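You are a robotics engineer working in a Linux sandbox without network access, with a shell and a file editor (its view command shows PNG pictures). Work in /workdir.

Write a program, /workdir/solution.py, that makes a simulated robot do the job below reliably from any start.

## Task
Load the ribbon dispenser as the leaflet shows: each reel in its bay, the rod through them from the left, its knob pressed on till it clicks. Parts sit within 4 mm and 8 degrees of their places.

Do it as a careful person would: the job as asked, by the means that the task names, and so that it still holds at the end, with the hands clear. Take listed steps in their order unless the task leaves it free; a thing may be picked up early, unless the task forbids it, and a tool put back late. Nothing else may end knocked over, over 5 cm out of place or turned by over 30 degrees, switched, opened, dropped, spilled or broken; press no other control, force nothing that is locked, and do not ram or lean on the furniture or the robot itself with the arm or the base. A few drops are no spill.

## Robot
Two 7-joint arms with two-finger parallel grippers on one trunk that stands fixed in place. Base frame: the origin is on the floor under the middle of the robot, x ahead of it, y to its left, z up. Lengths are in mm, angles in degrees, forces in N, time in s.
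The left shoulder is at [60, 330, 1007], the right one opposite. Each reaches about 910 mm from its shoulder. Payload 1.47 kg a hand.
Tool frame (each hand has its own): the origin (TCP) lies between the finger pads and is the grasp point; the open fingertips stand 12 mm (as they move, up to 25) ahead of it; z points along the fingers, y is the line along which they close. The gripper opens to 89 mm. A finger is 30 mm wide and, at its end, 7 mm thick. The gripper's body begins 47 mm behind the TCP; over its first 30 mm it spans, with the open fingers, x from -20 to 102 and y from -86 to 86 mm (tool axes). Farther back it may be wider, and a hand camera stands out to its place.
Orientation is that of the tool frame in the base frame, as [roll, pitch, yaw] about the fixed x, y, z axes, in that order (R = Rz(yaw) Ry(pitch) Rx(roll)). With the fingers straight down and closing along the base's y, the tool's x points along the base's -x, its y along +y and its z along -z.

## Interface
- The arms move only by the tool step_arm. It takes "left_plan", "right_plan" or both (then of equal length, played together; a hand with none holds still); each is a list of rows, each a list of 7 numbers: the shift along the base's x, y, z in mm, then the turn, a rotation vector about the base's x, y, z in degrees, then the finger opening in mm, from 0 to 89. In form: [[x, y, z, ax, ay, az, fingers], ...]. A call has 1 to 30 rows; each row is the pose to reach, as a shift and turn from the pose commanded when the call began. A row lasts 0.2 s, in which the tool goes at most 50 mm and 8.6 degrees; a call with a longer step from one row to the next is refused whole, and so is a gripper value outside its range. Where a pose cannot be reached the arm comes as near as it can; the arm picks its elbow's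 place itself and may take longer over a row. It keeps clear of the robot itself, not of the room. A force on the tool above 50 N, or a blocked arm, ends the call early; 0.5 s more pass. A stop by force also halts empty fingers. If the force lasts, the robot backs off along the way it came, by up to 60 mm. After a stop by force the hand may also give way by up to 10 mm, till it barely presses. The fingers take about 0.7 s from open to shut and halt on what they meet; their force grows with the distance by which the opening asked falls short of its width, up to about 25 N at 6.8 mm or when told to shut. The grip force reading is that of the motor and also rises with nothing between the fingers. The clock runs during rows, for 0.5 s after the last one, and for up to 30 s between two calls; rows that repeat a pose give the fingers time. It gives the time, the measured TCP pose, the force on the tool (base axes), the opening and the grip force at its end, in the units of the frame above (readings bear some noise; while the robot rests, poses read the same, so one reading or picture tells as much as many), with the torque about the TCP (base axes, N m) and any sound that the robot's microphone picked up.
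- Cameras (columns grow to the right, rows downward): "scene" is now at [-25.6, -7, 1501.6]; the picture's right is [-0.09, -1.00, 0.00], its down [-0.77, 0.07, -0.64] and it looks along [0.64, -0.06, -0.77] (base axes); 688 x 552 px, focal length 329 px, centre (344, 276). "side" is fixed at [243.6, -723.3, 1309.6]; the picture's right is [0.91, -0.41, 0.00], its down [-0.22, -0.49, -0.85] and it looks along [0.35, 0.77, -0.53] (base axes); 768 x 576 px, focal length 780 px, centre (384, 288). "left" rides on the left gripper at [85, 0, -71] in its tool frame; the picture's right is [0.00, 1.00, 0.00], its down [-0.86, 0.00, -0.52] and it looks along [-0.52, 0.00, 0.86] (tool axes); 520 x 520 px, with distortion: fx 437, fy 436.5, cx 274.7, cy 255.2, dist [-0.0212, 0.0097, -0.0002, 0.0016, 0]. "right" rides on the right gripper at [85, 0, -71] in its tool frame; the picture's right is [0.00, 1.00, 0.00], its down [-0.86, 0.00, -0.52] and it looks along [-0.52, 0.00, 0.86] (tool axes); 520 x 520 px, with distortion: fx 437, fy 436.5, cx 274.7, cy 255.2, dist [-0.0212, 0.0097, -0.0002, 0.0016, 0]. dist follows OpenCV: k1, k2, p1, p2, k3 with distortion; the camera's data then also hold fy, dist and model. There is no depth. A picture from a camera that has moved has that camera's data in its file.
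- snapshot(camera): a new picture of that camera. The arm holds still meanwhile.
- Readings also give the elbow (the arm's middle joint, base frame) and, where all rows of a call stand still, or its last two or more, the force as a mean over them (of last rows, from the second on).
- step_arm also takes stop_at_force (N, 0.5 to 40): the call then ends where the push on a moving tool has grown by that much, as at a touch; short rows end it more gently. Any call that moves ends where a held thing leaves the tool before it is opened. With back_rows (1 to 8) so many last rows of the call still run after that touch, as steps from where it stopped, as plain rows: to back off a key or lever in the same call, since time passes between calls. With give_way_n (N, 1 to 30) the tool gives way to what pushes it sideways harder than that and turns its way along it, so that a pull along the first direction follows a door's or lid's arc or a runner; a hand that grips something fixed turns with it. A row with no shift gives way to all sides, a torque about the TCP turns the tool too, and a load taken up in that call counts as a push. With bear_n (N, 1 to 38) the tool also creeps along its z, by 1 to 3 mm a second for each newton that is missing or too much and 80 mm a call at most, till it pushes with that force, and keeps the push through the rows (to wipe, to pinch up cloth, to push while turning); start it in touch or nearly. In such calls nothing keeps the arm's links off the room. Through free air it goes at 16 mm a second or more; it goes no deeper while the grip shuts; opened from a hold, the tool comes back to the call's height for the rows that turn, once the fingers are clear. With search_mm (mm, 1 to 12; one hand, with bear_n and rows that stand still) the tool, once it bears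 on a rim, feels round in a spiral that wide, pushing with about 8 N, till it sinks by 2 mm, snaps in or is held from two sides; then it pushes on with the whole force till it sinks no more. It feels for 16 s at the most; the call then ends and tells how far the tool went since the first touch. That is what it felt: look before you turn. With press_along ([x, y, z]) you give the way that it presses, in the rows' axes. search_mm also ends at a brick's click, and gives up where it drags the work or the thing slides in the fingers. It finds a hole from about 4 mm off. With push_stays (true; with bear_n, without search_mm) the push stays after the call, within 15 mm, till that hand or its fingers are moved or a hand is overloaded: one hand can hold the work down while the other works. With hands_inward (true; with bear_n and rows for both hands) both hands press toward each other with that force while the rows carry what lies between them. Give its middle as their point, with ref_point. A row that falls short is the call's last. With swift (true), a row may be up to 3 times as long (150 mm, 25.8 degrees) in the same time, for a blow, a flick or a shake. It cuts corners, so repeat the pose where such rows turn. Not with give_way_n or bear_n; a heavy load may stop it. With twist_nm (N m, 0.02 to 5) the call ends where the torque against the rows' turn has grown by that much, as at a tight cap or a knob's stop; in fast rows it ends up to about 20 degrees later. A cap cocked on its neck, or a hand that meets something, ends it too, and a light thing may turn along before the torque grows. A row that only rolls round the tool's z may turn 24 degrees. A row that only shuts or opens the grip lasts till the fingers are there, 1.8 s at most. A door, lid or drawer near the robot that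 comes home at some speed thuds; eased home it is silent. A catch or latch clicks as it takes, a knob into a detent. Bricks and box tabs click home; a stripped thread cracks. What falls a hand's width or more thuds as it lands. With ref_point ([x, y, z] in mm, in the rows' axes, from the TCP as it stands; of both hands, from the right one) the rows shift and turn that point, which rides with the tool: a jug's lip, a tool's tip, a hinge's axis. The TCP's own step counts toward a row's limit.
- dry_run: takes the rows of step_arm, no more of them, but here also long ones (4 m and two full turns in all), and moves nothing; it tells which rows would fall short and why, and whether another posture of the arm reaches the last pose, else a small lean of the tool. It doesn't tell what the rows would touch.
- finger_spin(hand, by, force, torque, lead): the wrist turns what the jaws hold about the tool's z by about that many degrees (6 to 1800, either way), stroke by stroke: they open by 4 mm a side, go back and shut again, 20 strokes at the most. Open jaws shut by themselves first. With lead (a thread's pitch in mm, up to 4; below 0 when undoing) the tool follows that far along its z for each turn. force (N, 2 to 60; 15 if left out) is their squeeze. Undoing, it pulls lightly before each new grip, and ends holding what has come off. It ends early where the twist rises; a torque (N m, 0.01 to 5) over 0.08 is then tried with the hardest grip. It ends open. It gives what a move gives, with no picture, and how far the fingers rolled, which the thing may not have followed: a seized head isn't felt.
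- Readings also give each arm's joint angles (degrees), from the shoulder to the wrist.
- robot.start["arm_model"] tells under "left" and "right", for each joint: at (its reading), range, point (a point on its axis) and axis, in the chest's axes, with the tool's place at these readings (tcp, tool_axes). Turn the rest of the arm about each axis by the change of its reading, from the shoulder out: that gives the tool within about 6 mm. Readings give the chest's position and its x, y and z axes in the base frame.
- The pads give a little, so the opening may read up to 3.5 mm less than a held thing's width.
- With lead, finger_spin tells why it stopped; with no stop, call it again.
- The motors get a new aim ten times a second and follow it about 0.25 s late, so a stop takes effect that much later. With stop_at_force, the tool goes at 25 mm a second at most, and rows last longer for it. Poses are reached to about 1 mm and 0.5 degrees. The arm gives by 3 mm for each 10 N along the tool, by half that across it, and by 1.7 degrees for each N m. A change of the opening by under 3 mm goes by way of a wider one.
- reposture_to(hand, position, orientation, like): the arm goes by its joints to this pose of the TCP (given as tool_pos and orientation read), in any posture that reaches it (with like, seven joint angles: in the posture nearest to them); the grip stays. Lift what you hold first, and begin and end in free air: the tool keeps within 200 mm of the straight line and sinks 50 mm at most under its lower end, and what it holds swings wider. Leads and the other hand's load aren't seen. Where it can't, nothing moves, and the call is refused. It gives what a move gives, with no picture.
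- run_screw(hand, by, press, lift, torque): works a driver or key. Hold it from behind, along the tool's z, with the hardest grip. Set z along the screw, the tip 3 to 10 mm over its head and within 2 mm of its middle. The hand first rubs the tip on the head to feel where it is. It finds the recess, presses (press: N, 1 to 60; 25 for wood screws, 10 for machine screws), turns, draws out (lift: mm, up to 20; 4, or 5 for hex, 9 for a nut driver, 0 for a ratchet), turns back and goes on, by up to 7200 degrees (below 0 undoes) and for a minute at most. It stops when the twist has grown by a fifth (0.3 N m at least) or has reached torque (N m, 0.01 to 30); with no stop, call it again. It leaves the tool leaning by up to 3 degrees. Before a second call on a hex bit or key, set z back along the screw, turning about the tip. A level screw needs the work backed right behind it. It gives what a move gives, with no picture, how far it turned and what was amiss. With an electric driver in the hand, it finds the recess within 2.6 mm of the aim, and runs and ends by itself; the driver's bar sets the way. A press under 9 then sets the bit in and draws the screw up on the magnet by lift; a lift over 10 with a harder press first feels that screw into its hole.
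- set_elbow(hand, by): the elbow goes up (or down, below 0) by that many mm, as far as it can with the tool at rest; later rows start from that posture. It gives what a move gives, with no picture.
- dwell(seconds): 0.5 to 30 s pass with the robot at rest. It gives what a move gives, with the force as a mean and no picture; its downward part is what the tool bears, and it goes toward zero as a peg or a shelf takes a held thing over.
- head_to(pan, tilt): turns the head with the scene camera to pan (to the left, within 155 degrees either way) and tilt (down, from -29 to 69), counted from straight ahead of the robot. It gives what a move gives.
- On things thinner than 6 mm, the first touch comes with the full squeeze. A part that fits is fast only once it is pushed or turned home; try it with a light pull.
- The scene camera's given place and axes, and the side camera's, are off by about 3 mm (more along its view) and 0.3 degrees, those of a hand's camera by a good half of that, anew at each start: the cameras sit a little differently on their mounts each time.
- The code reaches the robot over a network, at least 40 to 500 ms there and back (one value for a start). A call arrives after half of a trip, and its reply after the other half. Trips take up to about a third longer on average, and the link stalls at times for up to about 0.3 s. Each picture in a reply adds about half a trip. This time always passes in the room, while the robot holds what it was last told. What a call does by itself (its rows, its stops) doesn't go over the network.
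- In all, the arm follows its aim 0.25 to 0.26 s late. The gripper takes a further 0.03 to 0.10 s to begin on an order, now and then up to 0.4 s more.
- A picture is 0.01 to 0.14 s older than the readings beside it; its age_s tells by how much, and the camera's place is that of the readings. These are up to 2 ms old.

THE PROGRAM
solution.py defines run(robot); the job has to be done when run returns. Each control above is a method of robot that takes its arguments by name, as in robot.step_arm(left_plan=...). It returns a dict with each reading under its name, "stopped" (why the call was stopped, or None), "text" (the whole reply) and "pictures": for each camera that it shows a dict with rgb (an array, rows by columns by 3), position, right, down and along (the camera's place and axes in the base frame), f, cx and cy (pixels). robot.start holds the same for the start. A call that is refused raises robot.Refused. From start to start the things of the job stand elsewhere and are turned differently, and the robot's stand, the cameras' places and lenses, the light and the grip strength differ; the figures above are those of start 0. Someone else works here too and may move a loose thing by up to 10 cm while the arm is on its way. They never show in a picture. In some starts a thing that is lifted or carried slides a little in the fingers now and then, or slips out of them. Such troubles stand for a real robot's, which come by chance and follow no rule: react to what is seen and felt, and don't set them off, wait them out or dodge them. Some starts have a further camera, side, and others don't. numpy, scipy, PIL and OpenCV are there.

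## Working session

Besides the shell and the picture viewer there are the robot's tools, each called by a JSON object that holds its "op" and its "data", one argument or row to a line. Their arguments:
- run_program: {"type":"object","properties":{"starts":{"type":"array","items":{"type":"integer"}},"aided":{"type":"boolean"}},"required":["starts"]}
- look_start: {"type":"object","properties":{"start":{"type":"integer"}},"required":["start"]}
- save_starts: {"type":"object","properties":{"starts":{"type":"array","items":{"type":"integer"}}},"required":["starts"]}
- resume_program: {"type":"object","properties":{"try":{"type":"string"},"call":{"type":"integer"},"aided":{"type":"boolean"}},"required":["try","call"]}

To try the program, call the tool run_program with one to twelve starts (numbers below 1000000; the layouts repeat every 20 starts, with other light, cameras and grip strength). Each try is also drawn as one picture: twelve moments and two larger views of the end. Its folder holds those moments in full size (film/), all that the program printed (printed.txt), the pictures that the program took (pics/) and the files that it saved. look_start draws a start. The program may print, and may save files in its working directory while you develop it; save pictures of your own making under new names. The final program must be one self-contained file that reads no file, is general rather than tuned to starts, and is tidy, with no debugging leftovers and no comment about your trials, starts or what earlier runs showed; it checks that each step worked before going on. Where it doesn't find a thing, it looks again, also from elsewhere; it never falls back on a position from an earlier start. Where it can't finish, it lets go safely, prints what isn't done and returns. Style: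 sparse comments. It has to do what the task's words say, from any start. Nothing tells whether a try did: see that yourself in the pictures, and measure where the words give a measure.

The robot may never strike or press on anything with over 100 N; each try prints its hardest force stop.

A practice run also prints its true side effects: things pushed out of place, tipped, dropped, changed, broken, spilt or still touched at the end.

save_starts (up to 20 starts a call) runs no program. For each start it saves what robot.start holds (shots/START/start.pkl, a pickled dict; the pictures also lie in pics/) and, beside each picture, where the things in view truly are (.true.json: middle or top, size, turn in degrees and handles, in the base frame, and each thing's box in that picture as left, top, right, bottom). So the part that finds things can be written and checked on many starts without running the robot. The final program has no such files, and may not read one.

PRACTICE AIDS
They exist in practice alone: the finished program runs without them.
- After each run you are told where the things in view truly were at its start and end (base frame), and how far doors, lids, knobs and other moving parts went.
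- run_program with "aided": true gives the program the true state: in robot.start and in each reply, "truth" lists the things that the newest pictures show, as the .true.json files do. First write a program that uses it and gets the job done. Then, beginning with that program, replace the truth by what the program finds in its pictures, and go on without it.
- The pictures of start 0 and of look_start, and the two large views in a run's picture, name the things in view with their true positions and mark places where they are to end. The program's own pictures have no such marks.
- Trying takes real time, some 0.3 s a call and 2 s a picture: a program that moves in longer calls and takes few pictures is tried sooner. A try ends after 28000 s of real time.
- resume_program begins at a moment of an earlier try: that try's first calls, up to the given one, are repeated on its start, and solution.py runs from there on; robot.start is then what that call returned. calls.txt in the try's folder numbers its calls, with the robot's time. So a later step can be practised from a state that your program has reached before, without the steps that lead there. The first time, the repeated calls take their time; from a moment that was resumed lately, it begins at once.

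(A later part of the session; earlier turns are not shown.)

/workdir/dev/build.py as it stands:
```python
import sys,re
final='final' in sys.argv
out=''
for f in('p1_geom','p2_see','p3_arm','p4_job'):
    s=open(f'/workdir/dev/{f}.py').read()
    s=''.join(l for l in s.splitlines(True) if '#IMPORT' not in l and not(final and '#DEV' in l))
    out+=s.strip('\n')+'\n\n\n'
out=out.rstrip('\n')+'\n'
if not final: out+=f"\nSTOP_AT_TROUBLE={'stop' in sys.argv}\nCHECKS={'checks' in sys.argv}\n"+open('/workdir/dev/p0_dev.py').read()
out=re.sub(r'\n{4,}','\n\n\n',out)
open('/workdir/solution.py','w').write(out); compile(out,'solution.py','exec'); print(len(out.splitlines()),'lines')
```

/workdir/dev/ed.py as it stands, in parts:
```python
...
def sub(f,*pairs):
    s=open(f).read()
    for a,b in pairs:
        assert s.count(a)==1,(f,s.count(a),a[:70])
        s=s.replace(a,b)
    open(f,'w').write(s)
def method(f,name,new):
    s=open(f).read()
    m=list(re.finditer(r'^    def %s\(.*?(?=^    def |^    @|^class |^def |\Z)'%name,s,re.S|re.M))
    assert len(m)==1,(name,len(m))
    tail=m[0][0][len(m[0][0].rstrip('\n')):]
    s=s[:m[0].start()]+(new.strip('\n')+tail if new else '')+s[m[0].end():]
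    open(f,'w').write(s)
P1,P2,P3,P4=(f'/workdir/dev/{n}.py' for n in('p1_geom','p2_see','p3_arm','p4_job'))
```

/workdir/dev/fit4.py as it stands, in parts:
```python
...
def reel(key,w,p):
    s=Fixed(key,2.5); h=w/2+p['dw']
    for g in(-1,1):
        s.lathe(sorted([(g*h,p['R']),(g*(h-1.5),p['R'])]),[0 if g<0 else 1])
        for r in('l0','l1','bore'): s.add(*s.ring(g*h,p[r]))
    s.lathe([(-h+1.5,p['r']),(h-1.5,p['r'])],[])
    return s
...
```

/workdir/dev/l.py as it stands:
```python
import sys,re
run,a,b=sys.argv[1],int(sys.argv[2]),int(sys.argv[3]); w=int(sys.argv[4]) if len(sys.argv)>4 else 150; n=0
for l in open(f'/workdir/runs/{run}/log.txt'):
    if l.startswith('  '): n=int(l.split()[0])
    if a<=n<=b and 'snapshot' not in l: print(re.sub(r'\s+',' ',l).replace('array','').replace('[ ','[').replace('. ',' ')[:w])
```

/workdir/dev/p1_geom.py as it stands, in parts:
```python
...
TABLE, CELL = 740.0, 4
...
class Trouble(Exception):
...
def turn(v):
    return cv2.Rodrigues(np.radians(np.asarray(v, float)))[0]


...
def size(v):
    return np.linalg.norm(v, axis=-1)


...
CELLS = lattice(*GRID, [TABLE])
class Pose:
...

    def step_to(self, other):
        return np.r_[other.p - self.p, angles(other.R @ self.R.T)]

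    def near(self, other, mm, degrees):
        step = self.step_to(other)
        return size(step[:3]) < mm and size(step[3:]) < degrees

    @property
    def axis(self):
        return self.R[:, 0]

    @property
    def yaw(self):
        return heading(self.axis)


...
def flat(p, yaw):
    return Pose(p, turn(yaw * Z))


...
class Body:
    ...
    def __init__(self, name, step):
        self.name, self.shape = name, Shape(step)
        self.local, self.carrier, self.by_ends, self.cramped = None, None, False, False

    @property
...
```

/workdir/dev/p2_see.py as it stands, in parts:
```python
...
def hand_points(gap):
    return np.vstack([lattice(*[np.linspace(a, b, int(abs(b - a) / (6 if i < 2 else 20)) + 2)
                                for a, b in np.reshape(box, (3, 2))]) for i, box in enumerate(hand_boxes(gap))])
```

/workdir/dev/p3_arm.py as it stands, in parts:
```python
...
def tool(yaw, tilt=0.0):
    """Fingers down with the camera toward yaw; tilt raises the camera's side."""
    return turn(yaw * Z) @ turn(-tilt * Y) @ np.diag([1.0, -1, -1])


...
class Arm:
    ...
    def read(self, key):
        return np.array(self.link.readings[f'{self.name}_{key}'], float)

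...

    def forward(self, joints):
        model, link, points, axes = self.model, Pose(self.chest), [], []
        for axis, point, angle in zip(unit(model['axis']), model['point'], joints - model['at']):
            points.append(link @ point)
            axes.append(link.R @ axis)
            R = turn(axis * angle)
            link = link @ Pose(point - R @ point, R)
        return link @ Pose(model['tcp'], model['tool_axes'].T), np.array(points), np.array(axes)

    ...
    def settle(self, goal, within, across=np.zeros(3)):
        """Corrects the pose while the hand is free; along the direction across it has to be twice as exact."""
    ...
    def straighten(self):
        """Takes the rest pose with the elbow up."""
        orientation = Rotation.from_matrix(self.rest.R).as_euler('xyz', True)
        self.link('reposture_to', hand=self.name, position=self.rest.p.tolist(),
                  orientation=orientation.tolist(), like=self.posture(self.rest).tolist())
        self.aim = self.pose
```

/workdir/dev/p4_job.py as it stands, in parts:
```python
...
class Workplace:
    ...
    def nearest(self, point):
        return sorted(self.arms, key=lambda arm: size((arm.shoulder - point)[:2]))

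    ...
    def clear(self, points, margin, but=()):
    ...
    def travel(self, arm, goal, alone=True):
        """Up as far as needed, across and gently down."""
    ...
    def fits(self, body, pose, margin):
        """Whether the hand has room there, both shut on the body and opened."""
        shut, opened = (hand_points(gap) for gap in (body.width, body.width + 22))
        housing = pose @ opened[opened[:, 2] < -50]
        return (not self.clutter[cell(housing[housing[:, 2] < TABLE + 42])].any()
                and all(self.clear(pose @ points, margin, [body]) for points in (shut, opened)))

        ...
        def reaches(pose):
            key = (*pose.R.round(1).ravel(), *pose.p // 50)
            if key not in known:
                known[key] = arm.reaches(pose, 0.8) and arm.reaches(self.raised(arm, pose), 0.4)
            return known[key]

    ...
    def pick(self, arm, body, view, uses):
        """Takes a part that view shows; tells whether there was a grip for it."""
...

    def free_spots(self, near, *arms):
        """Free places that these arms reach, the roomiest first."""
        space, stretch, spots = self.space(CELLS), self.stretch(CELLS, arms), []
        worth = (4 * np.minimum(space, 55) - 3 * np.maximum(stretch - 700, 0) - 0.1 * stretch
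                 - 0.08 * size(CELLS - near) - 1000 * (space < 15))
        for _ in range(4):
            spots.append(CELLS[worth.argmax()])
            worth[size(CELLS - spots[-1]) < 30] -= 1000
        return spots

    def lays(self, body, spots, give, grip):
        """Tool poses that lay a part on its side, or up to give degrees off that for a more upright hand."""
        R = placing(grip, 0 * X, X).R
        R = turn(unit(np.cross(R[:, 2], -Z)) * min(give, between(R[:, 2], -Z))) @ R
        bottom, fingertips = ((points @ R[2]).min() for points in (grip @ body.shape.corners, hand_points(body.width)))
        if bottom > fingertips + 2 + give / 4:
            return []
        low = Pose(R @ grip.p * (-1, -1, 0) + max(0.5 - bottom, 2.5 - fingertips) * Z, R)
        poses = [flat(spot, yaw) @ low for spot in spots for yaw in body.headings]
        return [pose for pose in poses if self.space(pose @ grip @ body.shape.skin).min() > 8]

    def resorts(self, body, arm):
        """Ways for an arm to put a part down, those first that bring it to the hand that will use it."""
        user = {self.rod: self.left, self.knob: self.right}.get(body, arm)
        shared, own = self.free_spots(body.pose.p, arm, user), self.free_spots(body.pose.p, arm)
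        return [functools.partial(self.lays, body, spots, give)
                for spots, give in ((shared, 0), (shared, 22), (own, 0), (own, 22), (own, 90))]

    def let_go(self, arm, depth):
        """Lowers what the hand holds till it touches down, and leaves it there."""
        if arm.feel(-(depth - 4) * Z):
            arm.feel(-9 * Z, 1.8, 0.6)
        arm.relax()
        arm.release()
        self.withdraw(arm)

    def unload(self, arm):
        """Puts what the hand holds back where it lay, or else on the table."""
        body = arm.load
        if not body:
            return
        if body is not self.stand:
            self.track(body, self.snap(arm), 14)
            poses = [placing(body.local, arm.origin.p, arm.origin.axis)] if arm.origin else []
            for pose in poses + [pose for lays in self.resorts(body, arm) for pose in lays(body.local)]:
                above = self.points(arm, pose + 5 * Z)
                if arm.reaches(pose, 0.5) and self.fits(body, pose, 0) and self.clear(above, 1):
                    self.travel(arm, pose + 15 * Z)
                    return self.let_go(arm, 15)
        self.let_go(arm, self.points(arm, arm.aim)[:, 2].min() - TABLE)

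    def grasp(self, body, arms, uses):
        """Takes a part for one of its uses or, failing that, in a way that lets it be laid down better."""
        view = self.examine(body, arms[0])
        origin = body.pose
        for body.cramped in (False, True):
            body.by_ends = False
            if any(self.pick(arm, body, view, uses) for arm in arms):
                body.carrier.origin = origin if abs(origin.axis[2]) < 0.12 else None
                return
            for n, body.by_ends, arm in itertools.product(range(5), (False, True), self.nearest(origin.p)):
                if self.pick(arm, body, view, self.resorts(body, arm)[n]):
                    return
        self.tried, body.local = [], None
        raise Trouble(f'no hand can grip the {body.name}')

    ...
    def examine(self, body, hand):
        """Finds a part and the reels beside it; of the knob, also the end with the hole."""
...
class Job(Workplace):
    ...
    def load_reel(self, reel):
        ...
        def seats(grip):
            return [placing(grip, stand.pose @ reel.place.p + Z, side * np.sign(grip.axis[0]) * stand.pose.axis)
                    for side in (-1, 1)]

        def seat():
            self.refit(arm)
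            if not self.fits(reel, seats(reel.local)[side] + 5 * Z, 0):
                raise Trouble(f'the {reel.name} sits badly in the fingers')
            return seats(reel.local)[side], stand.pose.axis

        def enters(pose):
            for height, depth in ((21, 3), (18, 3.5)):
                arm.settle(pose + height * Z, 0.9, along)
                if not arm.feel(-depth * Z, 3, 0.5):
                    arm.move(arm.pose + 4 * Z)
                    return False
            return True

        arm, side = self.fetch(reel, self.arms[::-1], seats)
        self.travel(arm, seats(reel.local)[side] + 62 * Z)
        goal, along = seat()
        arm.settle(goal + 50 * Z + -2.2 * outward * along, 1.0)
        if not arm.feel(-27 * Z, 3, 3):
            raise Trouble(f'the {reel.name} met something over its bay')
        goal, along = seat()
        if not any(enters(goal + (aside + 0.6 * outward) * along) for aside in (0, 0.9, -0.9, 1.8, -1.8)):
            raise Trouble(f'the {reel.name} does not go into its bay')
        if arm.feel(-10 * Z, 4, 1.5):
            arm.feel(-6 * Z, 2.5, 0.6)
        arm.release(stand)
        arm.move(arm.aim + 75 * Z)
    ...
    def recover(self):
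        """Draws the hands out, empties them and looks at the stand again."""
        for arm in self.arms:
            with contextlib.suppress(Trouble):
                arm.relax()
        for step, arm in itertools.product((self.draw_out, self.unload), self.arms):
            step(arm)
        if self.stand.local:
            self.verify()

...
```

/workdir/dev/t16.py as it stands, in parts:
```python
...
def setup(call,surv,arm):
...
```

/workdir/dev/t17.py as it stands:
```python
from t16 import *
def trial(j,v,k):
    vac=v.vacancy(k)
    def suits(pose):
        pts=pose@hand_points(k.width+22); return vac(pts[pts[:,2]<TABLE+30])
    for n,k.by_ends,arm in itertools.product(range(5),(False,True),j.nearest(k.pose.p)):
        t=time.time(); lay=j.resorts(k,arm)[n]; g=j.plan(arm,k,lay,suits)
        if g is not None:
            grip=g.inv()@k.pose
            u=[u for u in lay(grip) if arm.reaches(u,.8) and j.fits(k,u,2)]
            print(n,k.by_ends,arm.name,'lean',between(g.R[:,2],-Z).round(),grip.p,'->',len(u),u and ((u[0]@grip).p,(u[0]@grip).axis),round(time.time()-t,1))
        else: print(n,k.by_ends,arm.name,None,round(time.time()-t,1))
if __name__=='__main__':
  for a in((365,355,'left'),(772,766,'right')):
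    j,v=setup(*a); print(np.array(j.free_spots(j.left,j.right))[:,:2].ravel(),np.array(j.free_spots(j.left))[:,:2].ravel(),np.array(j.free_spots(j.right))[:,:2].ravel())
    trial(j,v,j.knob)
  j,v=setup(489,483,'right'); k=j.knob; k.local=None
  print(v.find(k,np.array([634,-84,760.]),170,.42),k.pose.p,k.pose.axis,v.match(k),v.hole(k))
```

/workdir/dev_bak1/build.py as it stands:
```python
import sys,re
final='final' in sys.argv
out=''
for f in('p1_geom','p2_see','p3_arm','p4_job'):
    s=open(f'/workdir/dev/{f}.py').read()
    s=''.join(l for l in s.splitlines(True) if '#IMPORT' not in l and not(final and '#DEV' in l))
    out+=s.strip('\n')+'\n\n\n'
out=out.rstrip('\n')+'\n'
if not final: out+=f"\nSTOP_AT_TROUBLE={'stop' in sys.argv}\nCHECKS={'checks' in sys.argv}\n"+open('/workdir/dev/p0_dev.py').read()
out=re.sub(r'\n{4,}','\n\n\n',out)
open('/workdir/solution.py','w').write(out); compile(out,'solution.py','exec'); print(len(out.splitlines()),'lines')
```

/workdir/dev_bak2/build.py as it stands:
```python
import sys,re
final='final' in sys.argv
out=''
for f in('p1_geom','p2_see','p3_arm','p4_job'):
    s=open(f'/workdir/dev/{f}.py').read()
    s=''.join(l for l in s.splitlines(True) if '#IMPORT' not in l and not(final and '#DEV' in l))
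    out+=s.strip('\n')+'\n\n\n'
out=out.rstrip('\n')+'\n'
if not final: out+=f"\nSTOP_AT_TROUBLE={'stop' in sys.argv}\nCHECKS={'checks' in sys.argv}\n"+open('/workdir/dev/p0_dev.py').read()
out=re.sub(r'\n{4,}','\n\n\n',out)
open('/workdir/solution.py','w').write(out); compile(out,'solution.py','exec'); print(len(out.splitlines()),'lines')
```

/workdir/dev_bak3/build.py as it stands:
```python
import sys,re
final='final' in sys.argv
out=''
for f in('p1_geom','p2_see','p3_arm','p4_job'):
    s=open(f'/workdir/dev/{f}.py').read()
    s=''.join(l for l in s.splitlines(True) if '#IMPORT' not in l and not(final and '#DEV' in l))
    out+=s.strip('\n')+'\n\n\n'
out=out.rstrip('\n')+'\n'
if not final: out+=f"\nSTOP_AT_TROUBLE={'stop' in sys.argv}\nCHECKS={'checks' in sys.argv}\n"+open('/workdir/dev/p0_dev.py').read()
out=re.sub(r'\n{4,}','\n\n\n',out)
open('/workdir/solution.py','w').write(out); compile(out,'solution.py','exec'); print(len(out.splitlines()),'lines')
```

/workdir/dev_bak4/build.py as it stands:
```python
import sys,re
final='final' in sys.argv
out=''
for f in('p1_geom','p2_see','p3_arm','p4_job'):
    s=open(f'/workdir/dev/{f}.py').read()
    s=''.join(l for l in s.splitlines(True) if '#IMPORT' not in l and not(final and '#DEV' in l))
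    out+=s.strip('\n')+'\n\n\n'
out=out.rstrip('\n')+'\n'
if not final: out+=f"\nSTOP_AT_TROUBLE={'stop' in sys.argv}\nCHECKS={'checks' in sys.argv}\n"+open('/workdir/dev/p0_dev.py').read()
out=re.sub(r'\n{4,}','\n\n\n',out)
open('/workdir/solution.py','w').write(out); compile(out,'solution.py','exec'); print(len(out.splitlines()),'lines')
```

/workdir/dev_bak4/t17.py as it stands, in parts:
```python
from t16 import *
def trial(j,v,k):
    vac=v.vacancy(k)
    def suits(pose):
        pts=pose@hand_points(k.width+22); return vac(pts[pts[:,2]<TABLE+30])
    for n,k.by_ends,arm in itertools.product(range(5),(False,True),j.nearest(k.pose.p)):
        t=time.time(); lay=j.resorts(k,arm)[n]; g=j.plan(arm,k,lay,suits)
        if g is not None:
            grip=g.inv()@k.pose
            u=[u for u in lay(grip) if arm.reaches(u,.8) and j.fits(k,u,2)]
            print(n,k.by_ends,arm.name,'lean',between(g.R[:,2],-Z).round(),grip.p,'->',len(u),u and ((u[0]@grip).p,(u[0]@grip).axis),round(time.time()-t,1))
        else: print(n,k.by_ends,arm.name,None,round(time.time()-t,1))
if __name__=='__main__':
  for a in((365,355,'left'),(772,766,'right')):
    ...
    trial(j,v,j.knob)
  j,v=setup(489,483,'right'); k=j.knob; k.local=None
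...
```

View /workdir/v/a.png

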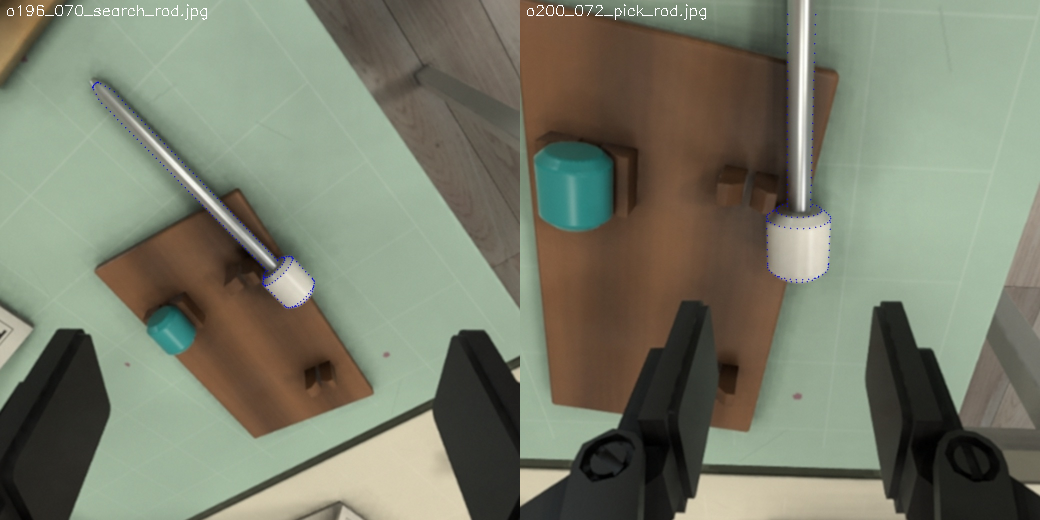

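```bash
cd /workdir && python dev/l.py 018_start1059 0 700 175 | grep "^pick knob\|^hole\|TROUBLE\|local.*knob\|knob.*local\|verify.*rod" | sed 's/match//' | cut -c1-140 | head -42; ls runs/018_start1059 | grep room | tail -20 | tr '\n' ' '
```

```text
verify 1.8 rod [681.21 65.55 792.72] yaw -91.44 pitch 1.47  [0.67] ('local', ([-66.22, -0.84, 52.72]), ([57.27, -1.06, 1.47])) 
hole -0.15 knob [772.04 149.04 763.98] yaw 76.83 pitch -0.36  [0.73] 
pick knob [771.81 148.97 764.26] yaw 77.07 pitch -0.14  [0.62 0.7 ] 
track knob [772.26 149.24 799.61] yaw 76.51 pitch 1.17  [0.7] ('local', ([-2.12, 0.05, 20.12]), ([0.98, -57.28, -1.02])) 
hole 0.28 knob [624.02 87.84 750.32] yaw 90.73 pitch 2.18  [0.56] 
pick knob [624.02 88.07 750.68] yaw 91.31 pitch 0.72  [0.48 0.59] 
track knob [624.53 87.6 801.63] yaw 91.44 pitch 0.39  [0.67] ('local', ([-3.96, 0.1 , 17.77]), ([0.24, 57.29, 0.31])) 
hole 0.31 knob [617.69 55.13 750.29] yaw 90.71 pitch 1.27  [0.58] 
pick knob [617.82 55.43 750.21] yaw 91.57 pitch 1.27  [0.41 0.56] 
track knob [617.82 56.1 802.66] yaw 91.80 pitch 0.23  [0.65] ('local', ([0.23, 0.18, 16.95]), ([0.2 , 57.29, 0.87])) 
hole 0.43 knob [629.33 88.33 752.17] yaw 90.53 pitch 1.37  [0.63] 
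pick knob [629.97 87.95 750.49] yaw 89.65 pitch 1.13  [0.6 0.63] 
track knob [629.83 88.86 802.58] yaw 89.43 pitch 0.82  [0.71] ('local', ([-1.37, 0.5 , 22.8 ]), ([-53.63, -0.14, -20.17])) 
TROUBLE the knob cannot be turned the right way 
verify 0.1 rod [681.73 68.3 791.51] yaw -90.45 pitch 0.06  [0.62] ('local', ([-67.89, 0.07, 51.51]), ([57.3 , 0 , 0.06])) 
hole 0.35 knob [622.77 62.58 751.65] yaw 169.34 pitch 1.67  [0.51] 
pick knob [622.76 62.68 751.18] yaw 169.61 pitch -0.73  [0.63 0.54] 
track knob [623.03 62.78 803.12] yaw 170.21 pitch 0.17  [0.7] ('local', ([1.16, 0.21, 16.18]), ([-57.29, 0.51, -0.27])) 
hole 0.44 knob [621.22 83.47 750.6 ] yaw 169.98 pitch 1.67  [0.59] 
pick knob [620.89 83.72 750.91] yaw 169.94 pitch 0.06  [0.58 0.56] 
track knob [620.78 84.82 803.19] yaw 170.02 pitch 0.06  [0.74] ('local', ([3.49, 0.06, 14.62]), ([-57.29, -0.18, -0.26])) 
hole 0.29 knob [621.46 48.32 750.56] yaw 171.30 pitch -0.27  [0.46] 
pick knob [621.08 48.02 750.76] yaw 169.69 pitch -1.04  [0.63 0.45] 
track knob [621.09 48.48 802.51] yaw 170.23 pitch 0.23  [0.7] ('local', ([3.56, 0.11, 15.2 ]), ([-57.29, 0.44, -0.33])) 
hole 0.34 knob [621.48 88.46 751.19] yaw 169.25 pitch 1.62  [0.6] 
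pick knob [621.65 88.49 750.24] yaw 168.84 pitch -0.25  [0.57 0.59] 
track knob [621.81 88.51 803.31] yaw 169.33 pitch 0.20  [0.71] ('local', ([6.2 , 0.03, 15.9 ]), ([-57.29, 0.53, -0.3 ])) 
TROUBLE the knob cannot be turned the right way 
verify 3.3 rod [681.19 66.37 792.74] yaw -88.95 pitch -2.90  [0.74] ('local', ([-66.57, -0.64, 52.74]), ([57.2 , 1.5 , -2.89])) 
hole 0.42 knob [622.27 57.92 751.03] yaw 170.46 pitch 1.08  [0.56] 
pick knob [622.33 57.73 750.42] yaw 169.59 pitch -3.49  [0.57 0.49] 
track knob [623.34 57.98 803.51] yaw 170.26 pitch 0.10  [0.71] ('local', ([3.49, 0.13, 16.79]), ([-57.29, 0.46, -0.2 ])) 
hole 0.36 knob [621.48 88.36 750.33] yaw 169.63 pitch 1.43  [0.6] 
pick knob [621.3 88.52 750.45] yaw 169.21 pitch -0.11  [0.58 0.59] 
track knob [620.55 88.91 802.23] yaw 168.98 pitch 0.42  [0.73] ('local', ([2.42, 0.14, 16.67]), ([-57.29, -0.12, -0.42])) 
hole 0.34 knob [621.78 57.48 750.54] yaw 170.13 pitch 1.00  [0.55] 
pick knob [621.53 57.46 750.8 ] yaw 169.76 pitch -0.97  [0.63 0.51] 
track knob [622.95 56.78 802.59] yaw 170.24 pitch 0.53  [0.65] ('local', ([5.38, 0.08, 15.8 ]), ([-57.29, 0.74, -0.43])) 
hole 0.37 knob [621.37 83.7 750.38] yaw 169.83 pitch 1.51  [0.58] 
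pick knob [621.23 83.72 750.43] yaw 169.98 pitch -0.52  [0.6 0.55] 
track knob [621.68 83.23 802.49] yaw 170.14 pitch 0.22  [0.71] ('local', ([0.52, 0.02, 16.6 ]), ([-57.3 , 0.03, -0.12])) 
TROUBLE the knob cannot be turned the right way 
o051_room.png o087_room.png o119_room.png o152_room.png o154_room.png o213_room.png o215_room.png o246_room.png o275_room.png o305_room.png o343_room.png o372_room.png o402_room.png o432_room.png o468_room.png o498_room.png o527_room.png o558_room.png o594_room.png o622_room.png 
```

```bash
cd /workdir && python dev/l.py 018_start1046 56 108 150 | cut -c1-150
```

```text
 56 148.0 right n17 [282.6 254.7 -129.1 -0.7 0 60.1 89 ] -> [632.5, -174.6, 898.5] F [0.19, 0.07, -0.24] gap 88.6 J [16 92 -109] 
search red reel [636.23 -210.1 777.8 ] yaw 11.32 pitch -0.10 match [0.63] 
search pink reel [568.42 -223.56 778.47] yaw 11.13 pitch -0.51 match [0.58] 
search purple reel [692.29 -198.86 777.67] yaw 11.47 pitch -0.09 match [0.66] 
 59 161.5 right n28 [-7 -37.5 -59.7 12.2 -4.3 -118.4 76 ] -> [624.5, -211.9, 840.6] F [-0.19, 0.07, -0.32] gap 76.1 J [-4 112 -1] 
track red reel [637.19 -210.07 778.1 ] yaw 11.38 pitch 0.11 match [0.63] 
pick red reel [636.72 -210.23 777 ] yaw 11.60 pitch 0.54 match [0.59 0.59] 
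 62 165.0 right n3 [3.7 0.2 -16.8 0 0.1 0.3 76 ] -> [627.7, -210.6, 823.4] F [0.46, -0.29, -0.19] gap 76.1 J [-3 112 -1] 
 63 167.5 right n9 [6.4 -0.2 -31.4 0 0 0 76 ] 4 -> [635.3, -212.4, 793.0] F [0.0, 0.2, -0.1] gap 76.1 J [-3 111 -2] 
 64 168.7 right n2 [-0.8 1.1 -0.7 0 0.2 0.2 76 ] -> [634.3, -211.5, 793.0] F [1.1, 0.1, 0.5] gap 76.1 J [-3 110 -2] 
 65 169.8 right n2 [-0.1 0.5 -0.7 0 -0.2 -0.2 76 ] -> [634.5, -210.6, 792.3] F [0.2, 0.3, 0.0] gap 76.1 J [-2 111 -2] 
 66 171.6 right n3 [0 0 0 0 0 0 0.] -> [634.4, -210.5, 792.1] F [-0.34, 0.02, 0.11] gap 54.0 J [-2 111 -2] 
 67 173.0 right n3 [0 0 10 0 0 0 0.] -> [635.7, -210.6, 802.1] F [-0.05, 0.15, -0.21] gap 54.0 J [-3 110 -2] 
 68 174.8 right n5 [-1 0.4 54.9 -0.1 -0.1 -0.1 0 ] -> [634.2, -210.9, 856.3] F [-0.11, 0.29, 0.07] gap 54.0 J [-3 109 -1] 
 69 180.1 right n22 [-22.4 227.2 11.4 0.3 0.7 -101.5 0 ] -> [611.6, 15.3, 869.3] F [0.08, 0.42, 0.06] gap 54.0 J [-19 64 120] 
track red reel [611.5 13.19 855.03] yaw -90.04 pitch -0.34 match [0.62] ('local', ([-0.27, 0.21, 14.42]), ([56.45, 0.14, 9.79])) 
track stand [611.86 -20.11 740 ] yaw -90.01 pitch -0.00 match [0.51] 
 72 183.6 right n3 [0.5 -1.7 -13.7 -0.4 -0 0.1 0 ] -> [612.5, 14.7, 855.7] F [0.41, -0.17, -0.22] gap 54.0 J [-19 64 121] 
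 73 186.4 right n10 [0 0 -27 0 0 0 0.] 3 -> [612.3, 13.6, 825.6] F [0.6, 0.7, 0.4] gap 54.0 J [-18 67 121] 
track red reel [612.17 11.43 811.32] yaw -90.05 pitch 0.17 match [0.64] ('local', ([-0.32, 0.03, 14.34]), ([56.45, 0.15, 9.79])) 
track stand [611.77 -19.91 740 ] yaw -90.15 pitch -0.00 match [0.47] 
 76 189.8 right n2 [-0.2 2.7 0.1 0.1 0 -0.1 0 ] -> [612.3, 16.7, 826.4] F [0.3, 0.3, -0.6] gap 54.0 J [-18 66 121] 
 77 191.0 right n2 [-0.3 0.5 -0.5 0.1 0 -0.1 0 ] -> [612.2, 16.9, 825.2] F [-1.2, -1.2, -0.8] gap 54.0 J [-18 66 121] 
 78 192.2 right n2 [-0.2 0.4 0.3 -0.2 0 -0 0 ] -> [612.2, 16.9, 825.3] F [-0.1, -0.9, 0.0] gap 54.0 J [-18 66 121] 
 79 193.4 right n2 [-0.2 0.4 0.3 -0.2 0 -0 0 ] -> [611.1, 17.6, 826.2] F [-0.1, -0.1, 0.0] gap 54.0 J [-18 66 121] 
 80 195.5 right n7 [0 0 -3 0 0 0 0.] 3 -> [610.9, 17.6, 824.9] F [0.0, -0.6, -0.1] gap 54.0 J [-18 66 121] stopped in row 7 (right hand): the force on
 82 198.1 right n3 [0 0 4.1 -0.1 -0 -0 0 ] -> [611.1, 18.5, 829.4] F [-0.26, -0.85, -0.08] gap 54.0 J [-18 65 121] 
 83 199.3 right n2 [0.6 -1.4 -2.6 0.2 -0 -0 0 ] -> [612.0, 17.8, 827.2] F [-0.3, 0.3, -0.2] gap 54.0 J [-18 65 121] 
 84 200.5 right n2 [-0.1 -0.9 -1.1 0.2 -0 -0 0 ] -> [611.3, 16.6, 825.3] F [-0.3, -0.3, 0.4] gap 54.0 J [-18 67 121] 
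 85 202.7 right n7 [0 0 -3 0 0 0 0.] 3 -> [611.4, 16.4, 824.4] F [-0.2, 0.9, 1.4] gap 54.0 J [-18 67 121] 
 86 203.8 right n2 [0.3 0.1 -1.2 -0.2 0.1 -0 0 ] -> [611.4, 16.3, 824.4] F [-0.5, 0.3, 3.9] gap 54.0 J [-18 67 121] 
 87 205.6 right n8 [0 0 -3.5 0 0 0 0 ] 3 -> [611.4, 16.0, 824.4] F [-0.2, 0.2, 1.0] gap 54.0 J [-18 67 121] stopped in row 5 (right hand): the force o
 89 208.2 right n3 [0.1 0.3 4 0.1 0 -0 0 ] -> [611.5, 16.4, 828.1] F [0.0, 0.0, 0.23] gap 54.0 J [-18 66 121] 
 90 209.4 right n2 [0.3 1.4 -1.7 -0.2 0 -0 0 ] -> [611.4, 17.1, 826.3] F [-0.4, -1.1, 0.1] gap 54.0 J [-18 66 121] 
 91 210.5 right n2 [0.4 0.9 -0.4 -0.2 0 -0 0 ] -> [612.7, 18.3, 826.4] F [0.3, -0.2, 0.2] gap 54.0 J [-18 65 121] 
 92 212.7 right n7 [0 0 -3 0 0 0 0.] 3 -> [612.5, 18.9, 824.0] F [-1.1, -1.7, -1.0] gap 54.0 J [-18 65 121] 
 93 214.5 right n8 [0 0 -3.5 0 0 0 0 ] 3 -> [612.9, 19.0, 822.6] F [0.9, -0.9, -0.6] gap 54.0 J [-18 65 121] stopped in row 5 (right hand): the force 
 95 217.1 right n3 [0.2 0.1 4.2 -0.1 -0 -0 0 ] -> [613.1, 20.3, 827.5] F [0.2, -0.73, -0.26] gap 54.0 J [-18 64 121] 
 96 218.3 right n2 [-0.8 -3.3 -1.3 0.2 -0 -0 0 ] -> [612.8, 16.1, 826.1] F [0.2, 0.0, 0.2] gap 54.0 J [-18 66 121] 
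 97 219.4 right n2 [-0.6 -0.3 -0.3 0.2 -0 -0 0 ] -> [611.7, 15.4, 825.9] F [-0.9, -0.3, -0.7] gap 54.0 J [-18 67 121] 
 98 221.6 right n7 [0 0 -3 0 0 0 0.] 3 -> [612.0, 15.8, 824.2] F [0.0, 0.5, 1.2] gap 54.0 J [-18 67 121] 
 99 222.8 right n2 [-0.1 -0.1 -1.1 -0.2 0 -0 0 ] -> [612.1, 15.6, 824.2] F [-1.0, 0.7, 3.5] gap 54.0 J [-18 67 121] 
 100 224.5 right n8 [0 0 -3.5 0 0 0 0 ] 3 -> [612.0, 15.3, 824.1] F [0.3, -0.1, 1.9] gap 54.0 J [-18 66 121] stopped in row 5 (right hand): the force 
 102 227.1 right n3 [0 0 4 0 0 0 0.] -> [611.9, 15.3, 828.5] F [0.11, -0.08, -0.33] gap 54.0 J [-18 66 121] 
 103 228.3 right n2 [0 2.8 -2 0.1 -0.1 0 0 ] -> [611.6, 18.4, 825.8] F [-0.3, -0.7, -0.6] gap 54.0 J [-18 65 121] 
 104 229.5 right n2 [0.2 0.6 -0.1 0.1 -0.1 0 0 ] -> [611.5, 19.5, 825.5] F [-0.4, 0.5, -0.2] gap 54.0 J [-18 65 121] 
 105 231.7 right n7 [0 0 -3 0 0 0 0.] 3 -> [611.5, 18.2, 824.2] F [0.3, -0.7, 3.1] gap 54.0 J [-18 66 121] 
 106 233.2 right n8 [0 0 -3.5 0 0 0 0 ] 3 -> [611.3, 18.2, 824.2] F [-0.4, -0.1, 1.3] gap 54.0 J [-18 66 121] stopped in row 4 (right hand): the force
 108 235.9 right n3 [0.1 0 4 0.1 0 -0 0 ] -> [611.3, 19.1, 828.1] F [-0.01, 0.0, -0.21] gap 54.0 J [-18 65 121] 
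TROUBLE the red reel does not go into its bay 
```

```bash
cd /workdir && python dev/l.py 018_start1046 109 160 175 | grep -v "n2 \| left " | cut -c1-175 | tail -32; grep calibrate runs/018_start1046/log.txt | cut -c1-170
```

```text
 121 260.2 right n3 [0 0 0 0 0 0 74.] -> [633.7, -211.9, 793.0] F [-0.14, 0.18, -0.27] gap 74.2 J [-1 110 -1] 
 122 262.0 right n5 [0 0 62.5 0 0 -0 74 ] -> [631.0, -212.4, 853.9] F [-0.11, 0.23, 0.1] gap 74.2 J [-1 109 0] 
 123 268.8 right n28 [-44 219 36.4 -11.7 3.9 118.2 89 ] -> [590.3, 7.4, 891.7] F [-0.4, 0.03, -0.14] gap 88.9 J [23 81 -88] 
track stand [611.93 -17.07 740 ] yaw -90.10 pitch 0.00 match [0.54] 
 126 277.5 right n21 [-239.5 -437.3 138.7 0.7 0.2 -59.9 89 ] -> [350.7, -428.9, 1031.7] F [-0.15, -0.4, 0.39] gap 88.9 J [-3 137 -88] 
 129 283.8 right n16 [262.3 244.9 -130 -1 -0 59.9 89 ] -> [613.4, -185.7, 899.1] F [-0.02, 0.22, 0.06] gap 88.9 J [12 98 -111] 
track red reel [634.59 -210.42 777.68] yaw 11.44 pitch -0.02 match [0.66] 
track pink reel [568.68 -223.13 778.65] yaw 11.52 pitch 0.38 match [0.61] 
search pink reel [570.24 -228.14 766.77] yaw 12.07 pitch 0.94 match [0.63] 
track purple reel [692.25 -198.7 777.59] yaw 11.38 pitch -0.00 match [0.67] 
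 132 297.6 right n28 [10.8 -27.5 -60.1 12.2 -4.4 -118 76 ] -> [624.2, -213.1, 839.7] F [-0.15, 0.12, -0.28] gap 75.9 J [-6 112 -3] 
track red reel [635.48 -210.86 778.18] yaw 11.38 pitch 0.15 match [0.64] 
pick red reel [634.99 -210.91 777.02] yaw 11.33 pitch 0.28 match [0.59 0.64] 
 135 301.3 right n3 [2.9 0.3 -16.3 -0 -0.1 -0.2 76 ] -> [626.5, -213.4, 824.2] F [-0.14, 0.3, -0.54] gap 75.9 J [-6 112 -3] 
 136 303.9 right n9 [5.9 2 -32.2 0 0 0 76 ] 4 -> [632.4, -209.4, 792.5] F [-0.4, -1.0, 0.7] gap 75.9 J [-6 111 -3] 
 138 306.7 right n3 [0 0 0 0 0 0 0.] -> [632.9, -211.0, 791.6] F [-0.12, -0.27, 0.0] gap 53.9 J [-6 111 -3] 
 139 308.1 right n3 [0 0 10 0 0 -0 0.] -> [632.4, -210.0, 801.4] F [-0.24, 0.04, 0.28] gap 53.9 J [-6 111 -3] 
 140 309.9 right n5 [0.1 -1.2 54.3 -0.1 -0 0.1 0 ] -> [633.0, -214.9, 855.1] F [-0.08, -0.01, -0.19] gap 53.9 J [-6 109 -2] 
 141 315.1 right n22 [-20.8 233.2 11.7 0.2 0.3 -101.5 0 ] -> [611.8, 20.6, 867.9] F [-0.03, 0.23, 0.14] gap 53.8 J [-21 61 120] 
track red reel [611.47 18.22 854.33] yaw -89.79 pitch 0.07 match [0.63] ('local', ([-0.06, 0.24, 13.86]), ([56.49, -0.18, 9.58])) 
track stand [611.85 -17.2 740 ] yaw -89.91 pitch 0.00 match [0.5] 
 144 318.6 right n3 [0.1 -2.7 -13.3 0 -0.2 -0 0 ] -> [612.3, 17.7, 855.2] F [0.3, 0.06, -0.6] gap 53.8 J [-22 64 120] 
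 146 322.5 right n10 [0 0 -27 0 0 0 0.] 3 -> [611.4, 18.2, 827.2] F [-0.2, -0.8, 0.0] gap 53.8 J [-21 66 120] 
track red reel [611.12 15.93 813.6 ] yaw -89.79 pitch 0.13 match [0.64] ('local', ([-0.07, 0.21, 13.89]), ([56.5 , -0.2 , 9.52])) 
track stand [611.99 -16.87 740 ] yaw -90.02 pitch -0.00 match [0.47] 
 150 328.0 right n7 [0 0 -3 0 0 0 0.] 3 -> [612.1, 18.8, 823.0] F [-0.6, 0.1, -0.2] gap 53.8 J [-21 65 120] 
 154 333.9 right n8 [0 0 -3.5 0 0 0 0 ] 3 -> [613.2, 20.7, 817.9] F [1.2, -1.3, 0.4] gap 53.8 J [-21 65 120] 
 155 336.0 right n7 [0 0 -10 0 0 0 0.] 4 -> [613.1, 20.7, 807.9] F [-0.6, -0.2, -0.2] gap 53.8 J [-21 66 120] 
 156 338.8 right n11 [0 0 -6 0 0 0 0.] 2.5 -> [612.4, 20.6, 803.9] F [-0.1, -0.7, 0.0] gap 53.8 J [-21 66 120] stopped in row 10 (right hand): the force on the tool changed by
 158 341.8 right n3 [0 0 0 0 0 0 73.] -> [613.4, 21.5, 803.9] F [-0.17, -0.19, -0.22] gap 72.8 J [-21 66 120] 
 159 343.6 right n5 [0 0 75 0 0 0 73.] -> [610.8, 21.0, 878.7] F [0.22, 0.02, 0.23] gap 72.8 J [-21 62 120] 
 160 350.7 right n30 [-17.3 -8.1 9.2 1.2 11.5 167.9 89 ] -> [595.7, 12.5, 887.5] F [0.6, -0.4, -0.1] gap 88.8 J [12 80 -42] 
calibrate [ 1.29  2.06 -0.17  0.26  0.07  0.08] [0.51 0.54 0.56] stand [639.22 -53.16 740.  ] yaw 54.04 pitch -0.00 match [0.52 0.54 0.56]  
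calibrate [ 1.11  0.99 -1.73  0.01 -0.08  0.03] [0.58 0.58 0.62] stand [611.55 -19.94 740.  ] yaw -89.99 pitch 0.00 match [0.58 0.57 0.62]  
```

```bash
cd /workdir/dev && cat ed.py && python - <<'E'
from ed import *
sub(P1,("        self.local, self.carrier, self.by_ends, self.cramped = None, None, False, False\n",
        "        self.local, self.carrier, self.by_ends, self.cramped, self.laid = None, None, False, False, []\n"))
sub(P3,('''    def forward(self, joints):''','''    @property
    def twisted(self):
        joints, (low, high) = self.read('joint angles'), self.model['range'].T
        return abs(joints[2]) > 60 or np.minimum(joints - low, high - joints).min() < 4

    def forward(self, joints):'''))
method(P4,'park','''    def untwist(self, arm):
        """Takes a twisted arm into the open without turning its hand, and straightens it there."""
        if arm.twisted:
            with contextlib.suppress(Trouble):
                self.travel(arm, Pose(arm.rest.p, arm.aim.R), alone=False)
            if arm.pose.p[2] > TABLE + 170:
                arm.straighten()

    def park(self, arm):
        self.unload(arm)
        self.untwist(arm)
        if size(arm.pose.step_to(arm.rest)) > 15:
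            self.travel(arm, arm.rest, alone=False)
            if abs(arm.read('joint angles')[2]) > 20:
                arm.straighten()
''')
method(P4,'free_spots','''    def places(self, body, *arms):
        """Free places that these arms reach and where the part has not lain yet, the roomiest first."""
        space, stretch, places = self.space(CELLS), self.stretch(CELLS, arms), []
        worth = (4 * np.minimum(space, 55) - 3 * np.maximum(stretch - 700, 0) - 0.1 * stretch
                 - 0.08 * size(CELLS - body.pose.p) - 1000 * (space < 15))
        for _ in range(6):
            spot = CELLS[worth.argmax()]
            places += [flat(spot, yaw) for yaw in body.headings]
            worth[size(CELLS - spot) < 30] -= 1000
        return [place for place in places if not any(place.near(old, 25, 15) for old in body.laid)]
''')
sub(P4,("def lays(self, body, spots, give, grip):","def lays(self, body, places, give, grip):"),
 ("        poses = [flat(spot, yaw) @ low for spot in spots for yaw in body.headings]\n        return [pose for pose in poses if self.space(pose @ grip @ body.shape.skin).min() > 8]",
  "        return [place @ low for place in places if self.space(place @ low @ grip @ body.shape.skin).min() > 8]"),
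 ('''        shared, own = self.free_spots(body.pose.p, arm, user), self.free_spots(body.pose.p, arm)
        return [functools.partial(self.lays, body, spots, give)
                for spots, give in ((shared, 0), (shared, 22), (own, 0), (own, 22), (own, 90))]
''','''        hand, own = Pose((body.radius + 18) * Z, tool(0)), self.places(body, arm)
        handy = [place for place in self.places(body, arm, user)
                 if self.fits(body, place @ hand, 3) and user.reaches(place @ hand)]
        return [functools.partial(self.lays, body, places, give)
                for places, give in ((handy, 0), (handy, 22), (own, 0), (own, 22), (own, 90))]
'''),
 ('''                    self.travel(arm, pose + 15 * Z)
                    return self.let_go(arm, 15)
''','''                    self.travel(arm, pose + 15 * Z)
                    body.laid.append(flat((*body.pose.p[:2], TABLE), body.pose.yaw))
                    return self.let_go(arm, 15)
'''),
 ("for step, arm in itertools.product((self.draw_out, self.unload), self.arms):","for step, arm in itertools.product((self.draw_out, self.untwist, self.unload), self.arms):"),
 ('''        def enters(pose):
            for height, depth in ((21, 3), (18, 3.5)):
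                arm.settle(pose + height * Z, 0.9, along)
''','''        def enters(aside):
            pose, along = seat()
            for height, depth in ((21, 3), (18, 3.5)):
                arm.settle(pose + height * Z + (aside + 0.6 * outward) * along, 0.9, along)
'''),
 ('''        goal, along = seat()
        arm.settle(goal + 50 * Z + -2.2 * outward * along, 1.0)
''','''        goal, inward = seat()
        arm.settle(goal + 50 * Z + -2.2 * outward * inward, 1.0)
''') if 0 else ("        goal, along = seat()\n        if not any(enters(goal + (aside + 0.6 * outward) * along) for aside in (0, 0.9, -0.9, 1.8, -1.8)):",
  "        if not any(map(enters, (0, 0.9, -0.9, 0, 1.8, -1.8))):"),
 ("            return seats(reel.local)[side], stand.pose.axis\n","            return seats(reel.local)[side]\n"),
 ("            pose, along = seat()\n","            pose, along = seat(), stand.pose.axis\n"),
 ("        goal, along = seat()\n        arm.settle(goal + 50 * Z + -2.2 * outward * along, 1.0)","        arm.settle(seat() + 50 * Z + -2.2 * outward * stand.pose.axis, 1.0)"),
)
E
grep -n "def load_reel" -A36 p4_job.py
cat > t19.py <<'E'
import t16
from t17 import *
t16.run='018_start1059'
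import h
calls=[int(l.split()[0]) for l in open('/workdir/runs/018_start1059/calls.txt') if 'snapshot' in l]
print([c for c in calls if 210<c<260])
for call,surv,arm,P in((218,215,'left',Pose((772,149,764),turn(77*Z))),(249,246,'left',Pose((624,88,751),turn(91*Z))),(249,246,'left',Pose((622,60,751),turn(170*Z)))):
    j,v=setup(call,surv,arm); k=j.knob; k.local=P
    for a in j.arms: print(a.name,[(p.p[:2],round(p.yaw)) for p in j.resorts(k,a)[0].args[1]][:8])
    trial(j,v,k)
E
sed -i 's/for n,k.by_ends,arm in itertools.product(range(5)/for n,k.by_ends,arm in itertools.product(range(N)/; s/^def trial(j,v,k):/def trial(j,v,k,N=2):/' t17.py; python t19.py
```

```text
import re
def sub(f,*pairs):
    s=open(f).read()
    for a,b in pairs:
        assert s.count(a)==1,(f,s.count(a),a[:70])
        s=s.replace(a,b)
    open(f,'w').write(s)
def method(f,name,new):
    s=open(f).read()
    m=list(re.finditer(r'^    def %s\(.*?(?=^    def |^    @|^class |^def |\Z)'%name,s,re.S|re.M))
    assert len(m)==1,(name,len(m))
    tail=m[0][0][len(m[0][0].rstrip('\n')):]
    s=s[:m[0].start()]+(new.strip('\n')+tail if new else '')+s[m[0].end():]
    open(f,'w').write(s)
P1,P2,P3,P4=(f'/workdir/dev/{n}.py' for n in('p1_geom','p2_see','p3_arm','p4_job'))
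536:    def load_reel(self, reel):
537-        stand, outward = self.stand, reel.place.p[0] / 33
538-
539-        def seats(grip):
540-            return [placing(grip, stand.pose @ reel.place.p + Z, side * np.sign(grip.axis[0]) * stand.pose.axis)
541-                    for side in (-1, 1)]
542-
543-        def seat():
544-            self.refit(arm)
545-            if not self.fits(reel, seats(reel.local)[side] + 5 * Z, 0):
546-                raise Trouble(f'the {reel.name} sits badly in the fingers')
547-            return seats(reel.local)[side]
548-
549-        def enters(aside):
550-            pose, along = seat(), stand.pose.axis
551-            for height, depth in ((21, 3), (18, 3.5)):
552-                arm.settle(pose + height * Z + (aside + 0.6 * outward) * along, 0.9, along)
553-                if not arm.feel(-depth * Z, 3, 0.5):
554-                    arm.move(arm.pose + 4 * Z)
555-                    return False
556-            return True
557-
558-        arm, side = self.fetch(reel, self.arms[::-1], seats)
559-        self.travel(arm, seats(reel.local)[side] + 62 * Z)
560-        arm.settle(seat() + 50 * Z + -2.2 * outward * stand.pose.axis, 1.0)
561-        if not arm.feel(-27 * Z, 3, 3):
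562-            raise Trouble(f'the {reel.name} met something over its bay')
563-        if not any(map(enters, (0, 0.9, -0.9, 0, 1.8, -1.8))):
564-            raise Trouble(f'the {reel.name} does not go into its bay')
565-        if arm.feel(-10 * Z, 4, 1.5):
566-            arm.feel(-6 * Z, 2.5, 0.6)
567-        arm.release(stand)
568-        arm.move(arm.aim + 75 * Z)
569-        self.verify(arm)
570-
571-    def seated(self, part, view):
572-        part.local = part.place
[213, 215, 218, 222, 226, 234, 246, 249, 252, 257]
left [(array([622.,  88.]), -10), (array([622.,  88.]), -50), (array([622.,  88.]), 130), (array([622.,  88.]), 170), (array([622., -76.]), 20), (array([622., -76.]), 50), (array([622., -76.]), -130)]
right [(array([ 658., -136.]), 20), (array([ 658., -136.]), 50), (array([ 658., -136.]), -10), (array([ 658., -136.]), 90), (array([ 658., -136.]), -50), (array([ 658., -136.]), -90), (array([ 658., -136.]), 130), (array([ 658., -136.]), 170)]
0 False left None 1.3
0 False right None 1.3
0 True left None 1.3
0 True right None 1.4
1 False left None 1.2
1 False right None 1.4
1 True left None 1.4
1 True right None 1.4
left [(array([622., -72.]), 20), (array([ 626., -104.]), 20), (array([ 626., -104.]), 50), (array([ 626., -104.]), 90), (array([ 626., -104.]), -90), (array([ 626., -104.]), -130)]
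right [(array([ 666., -312.]), 20), (array([ 666., -312.]), 50), (array([ 666., -312.]), -10), (array([ 666., -312.]), 90), (array([ 666., -312.]), -50), (array([ 666., -312.]), -90), (array([ 666., -312.]), 130), (array([ 666., -312.]), -130)]
0 False left None 6.6
0 False right None 5.1
0 True left None 6.3
0 True right None 5.2
1 False left None 6.6
1 False right None 4.9
1 True left None 6.2
1 True right None 4.9
left [(array([622., -72.]), 20), (array([ 626., -104.]), 20), (array([ 626., -104.]), 50), (array([ 626., -104.]), 90), (array([ 626., -104.]), -90), (array([ 626., -104.]), -130)]
right [(array([ 666., -312.]), 20), (array([ 666., -312.]), 50), (array([ 666., -312.]), -10), (array([ 666., -312.]), 90), (array([ 666., -312.]), -50), (array([ 666., -312.]), -90), (array([ 666., -312.]), 130), (array([ 666., -312.]), -130)]
0 False left None 3.9
0 False right None 4.7
0 True left None 6.4
0 True right None 4.6
1 False left None 3.8
1 False right None 4.6
1 True left None 6.3
1 True right None 4.8
```

```bash
cd /workdir/dev && python - <<'E'
from ed import *
method(P4,'grasp','''    def grasp(self, body, arms, uses):
        """Takes a part for one of its uses or, failing that, in a way that lets it be laid down better."""
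        view = self.examine(body, arms[0])
        origin, resorts = body.pose, {arm: self.resorts(body, arm) for arm in self.nearest(body.pose.p)}
        direct = [(arm, False, uses) for arm in arms]
        relays = [(arm, by_ends, resorts[arm][n]) for n in range(5) for by_ends in (False, True) for arm in resorts]
        for ways, body.cramped in itertools.product((direct + relays[:8], relays[8:]), (False, True)):
            for arm, body.by_ends, way in ways:
                if self.pick(arm, body, view, way):
                    arm.origin = origin if way is uses and abs(origin.axis[2]) < 0.12 else None
                    return
        self.tried, body.local = [], None
        raise Trouble(f'no hand can grip the {body.name}')
''')
sub(P4,('''        hand, own = Pose((body.radius + 18) * Z, tool(0)), self.places(body, arm)
        handy = [place for place in self.places(body, arm, user)
                 if self.fits(body, place @ hand, 3) and user.reaches(place @ hand)]
''','''        hand, own = Pose((body.radius + 18) * Z, tool(0)), self.places(body, arm)
        opened = hand @ hand_points(round(2 * body.radius) + 22)
        handy = [place for place in self.places(body, arm, user)
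                 if self.clear(place @ opened, 4, [body]) and user.reaches(place @ hand)]
'''))
E
sed -i 's/pts=pose@hand_points(k.width+22); return vac(pts\[pts\[:,2\]<TABLE+30\])/return True/' t17.py; python t19.py
```

```text
[213, 215, 218, 222, 226, 234, 246, 249, 252, 257]
left [(array([622.,  88.]), -10), (array([622.,  88.]), -50), (array([622.,  88.]), 130), (array([622.,  88.]), 170), (array([622.,  56.]), -10), (array([622.,  56.]), 170), (array([622., -76.]), 20), (array([622., -76.]), 50)]
right [(array([ 658., -136.]), 20), (array([ 658., -136.]), 50), (array([ 658., -136.]), -10), (array([ 658., -136.]), 90), (array([ 658., -136.]), -50), (array([ 658., -136.]), -90), (array([ 658., -136.]), 130), (array([ 658., -136.]), 170)]
0 False left None 1.0
0 False right None 1.2
0 True left None 1.1
0 True right None 1.2
1 False left None 1.0
1 False right None 1.2
1 True left None 1.1
1 True right None 1.3
left [(array([622.,  56.]), -10), (array([622.,  56.]), 170), (array([622., -72.]), 20), (array([622., -72.]), 50), (array([622., -72.]), -130), (array([ 626., -104.]), 20), (array([ 626., -104.]), 50), (array([ 626., -104.]), 90)]
right [(array([ 666., -312.]), 20), (array([ 666., -312.]), 50), (array([ 666., -312.]), -10), (array([ 666., -312.]), 90), (array([ 666., -312.]), -50), (array([ 666., -312.]), -90), (array([ 666., -312.]), 130), (array([ 666., -312.]), -130)]
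0 False left lean 10.0 [ 4.5  0.  20. ] -> 3 (array([622. ,  56. , 751.5]), array([-1. ,  0.2,  0. ])) 0.4
0 False right lean 0.0 [-12.   0.  17.] -> 50 (array([ 666. , -312. ,  751.5]), array([0.9, 0.3, 0. ])) 1.0
0 True left lean 10.0 [-4.5  0.  19. ] -> 1 (array([ 626. , -104. ,  751.4]), array([0., 1., 0.])) 0.3
0 True right lean 0.0 [-1.5  0.  19. ] -> 43 (array([ 666. , -312. ,  751.5]), array([0.9, 0.3, 0. ])) 0.8
1 False left lean 10.0 [ 4.5  0.  20. ] -> 4 (array([622. ,  56. , 752.9]), array([-1. ,  0.2,  0.2])) 0.4
1 False right lean 0.0 [-12.   0.  17.] -> 50 (array([ 666. , -312. ,  751.5]), array([0.9, 0.3, 0. ])) 0.9
1 True left lean 10.0 [-4.5  0.  19. ] -> 1 (array([ 626. , -104. ,  751.4]), array([0., 1., 0.])) 0.4
1 True right lean 0.0 [-1.5  0.  19. ] -> 43 (array([ 666. , -312. ,  751.5]), array([0.9, 0.3, 0. ])) 0.8
left [(array([622.,  56.]), -10), (array([622.,  56.]), 170), (array([622., -72.]), 20), (array([622., -72.]), 50), (array([622., -72.]), -130), (array([ 626., -104.]), 20), (array([ 626., -104.]), 50), (array([ 626., -104.]), 90)]
right [(array([ 666., -312.]), 20), (array([ 666., -312.]), 50), (array([ 666., -312.]), -10), (array([ 666., -312.]), 90), (array([ 666., -312.]), -50), (array([ 666., -312.]), -90), (array([ 666., -312.]), 130), (array([ 666., -312.]), -130)]
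0 False left lean 0.0 [ 1.5 -0.  19. ] -> 6 (array([622. ,  56. , 751.5]), array([-1. ,  0.2,  0. ])) 0.3
0 False right lean 0.0 [-1.5  0.  19. ] -> 50 (array([ 666. , -312. ,  751.5]), array([0.9, 0.3, 0. ])) 0.8
0 True left None 0.8
0 True right None 1.1
1 False left lean 0.0 [ 1.5 -0.  19. ] -> 6 (array([622. ,  56. , 751.5]), array([-1. ,  0.2,  0. ])) 0.3
1 False right lean 0.0 [-1.5  0.  19. ] -> 50 (array([ 666. , -312. ,  751.5]), array([0.9, 0.3, 0. ])) 0.7
1 True left None 0.8
1 True right None 1.1
```

```bash
cd /workdir && python dev/build.py
```

```text
1595 lines
```

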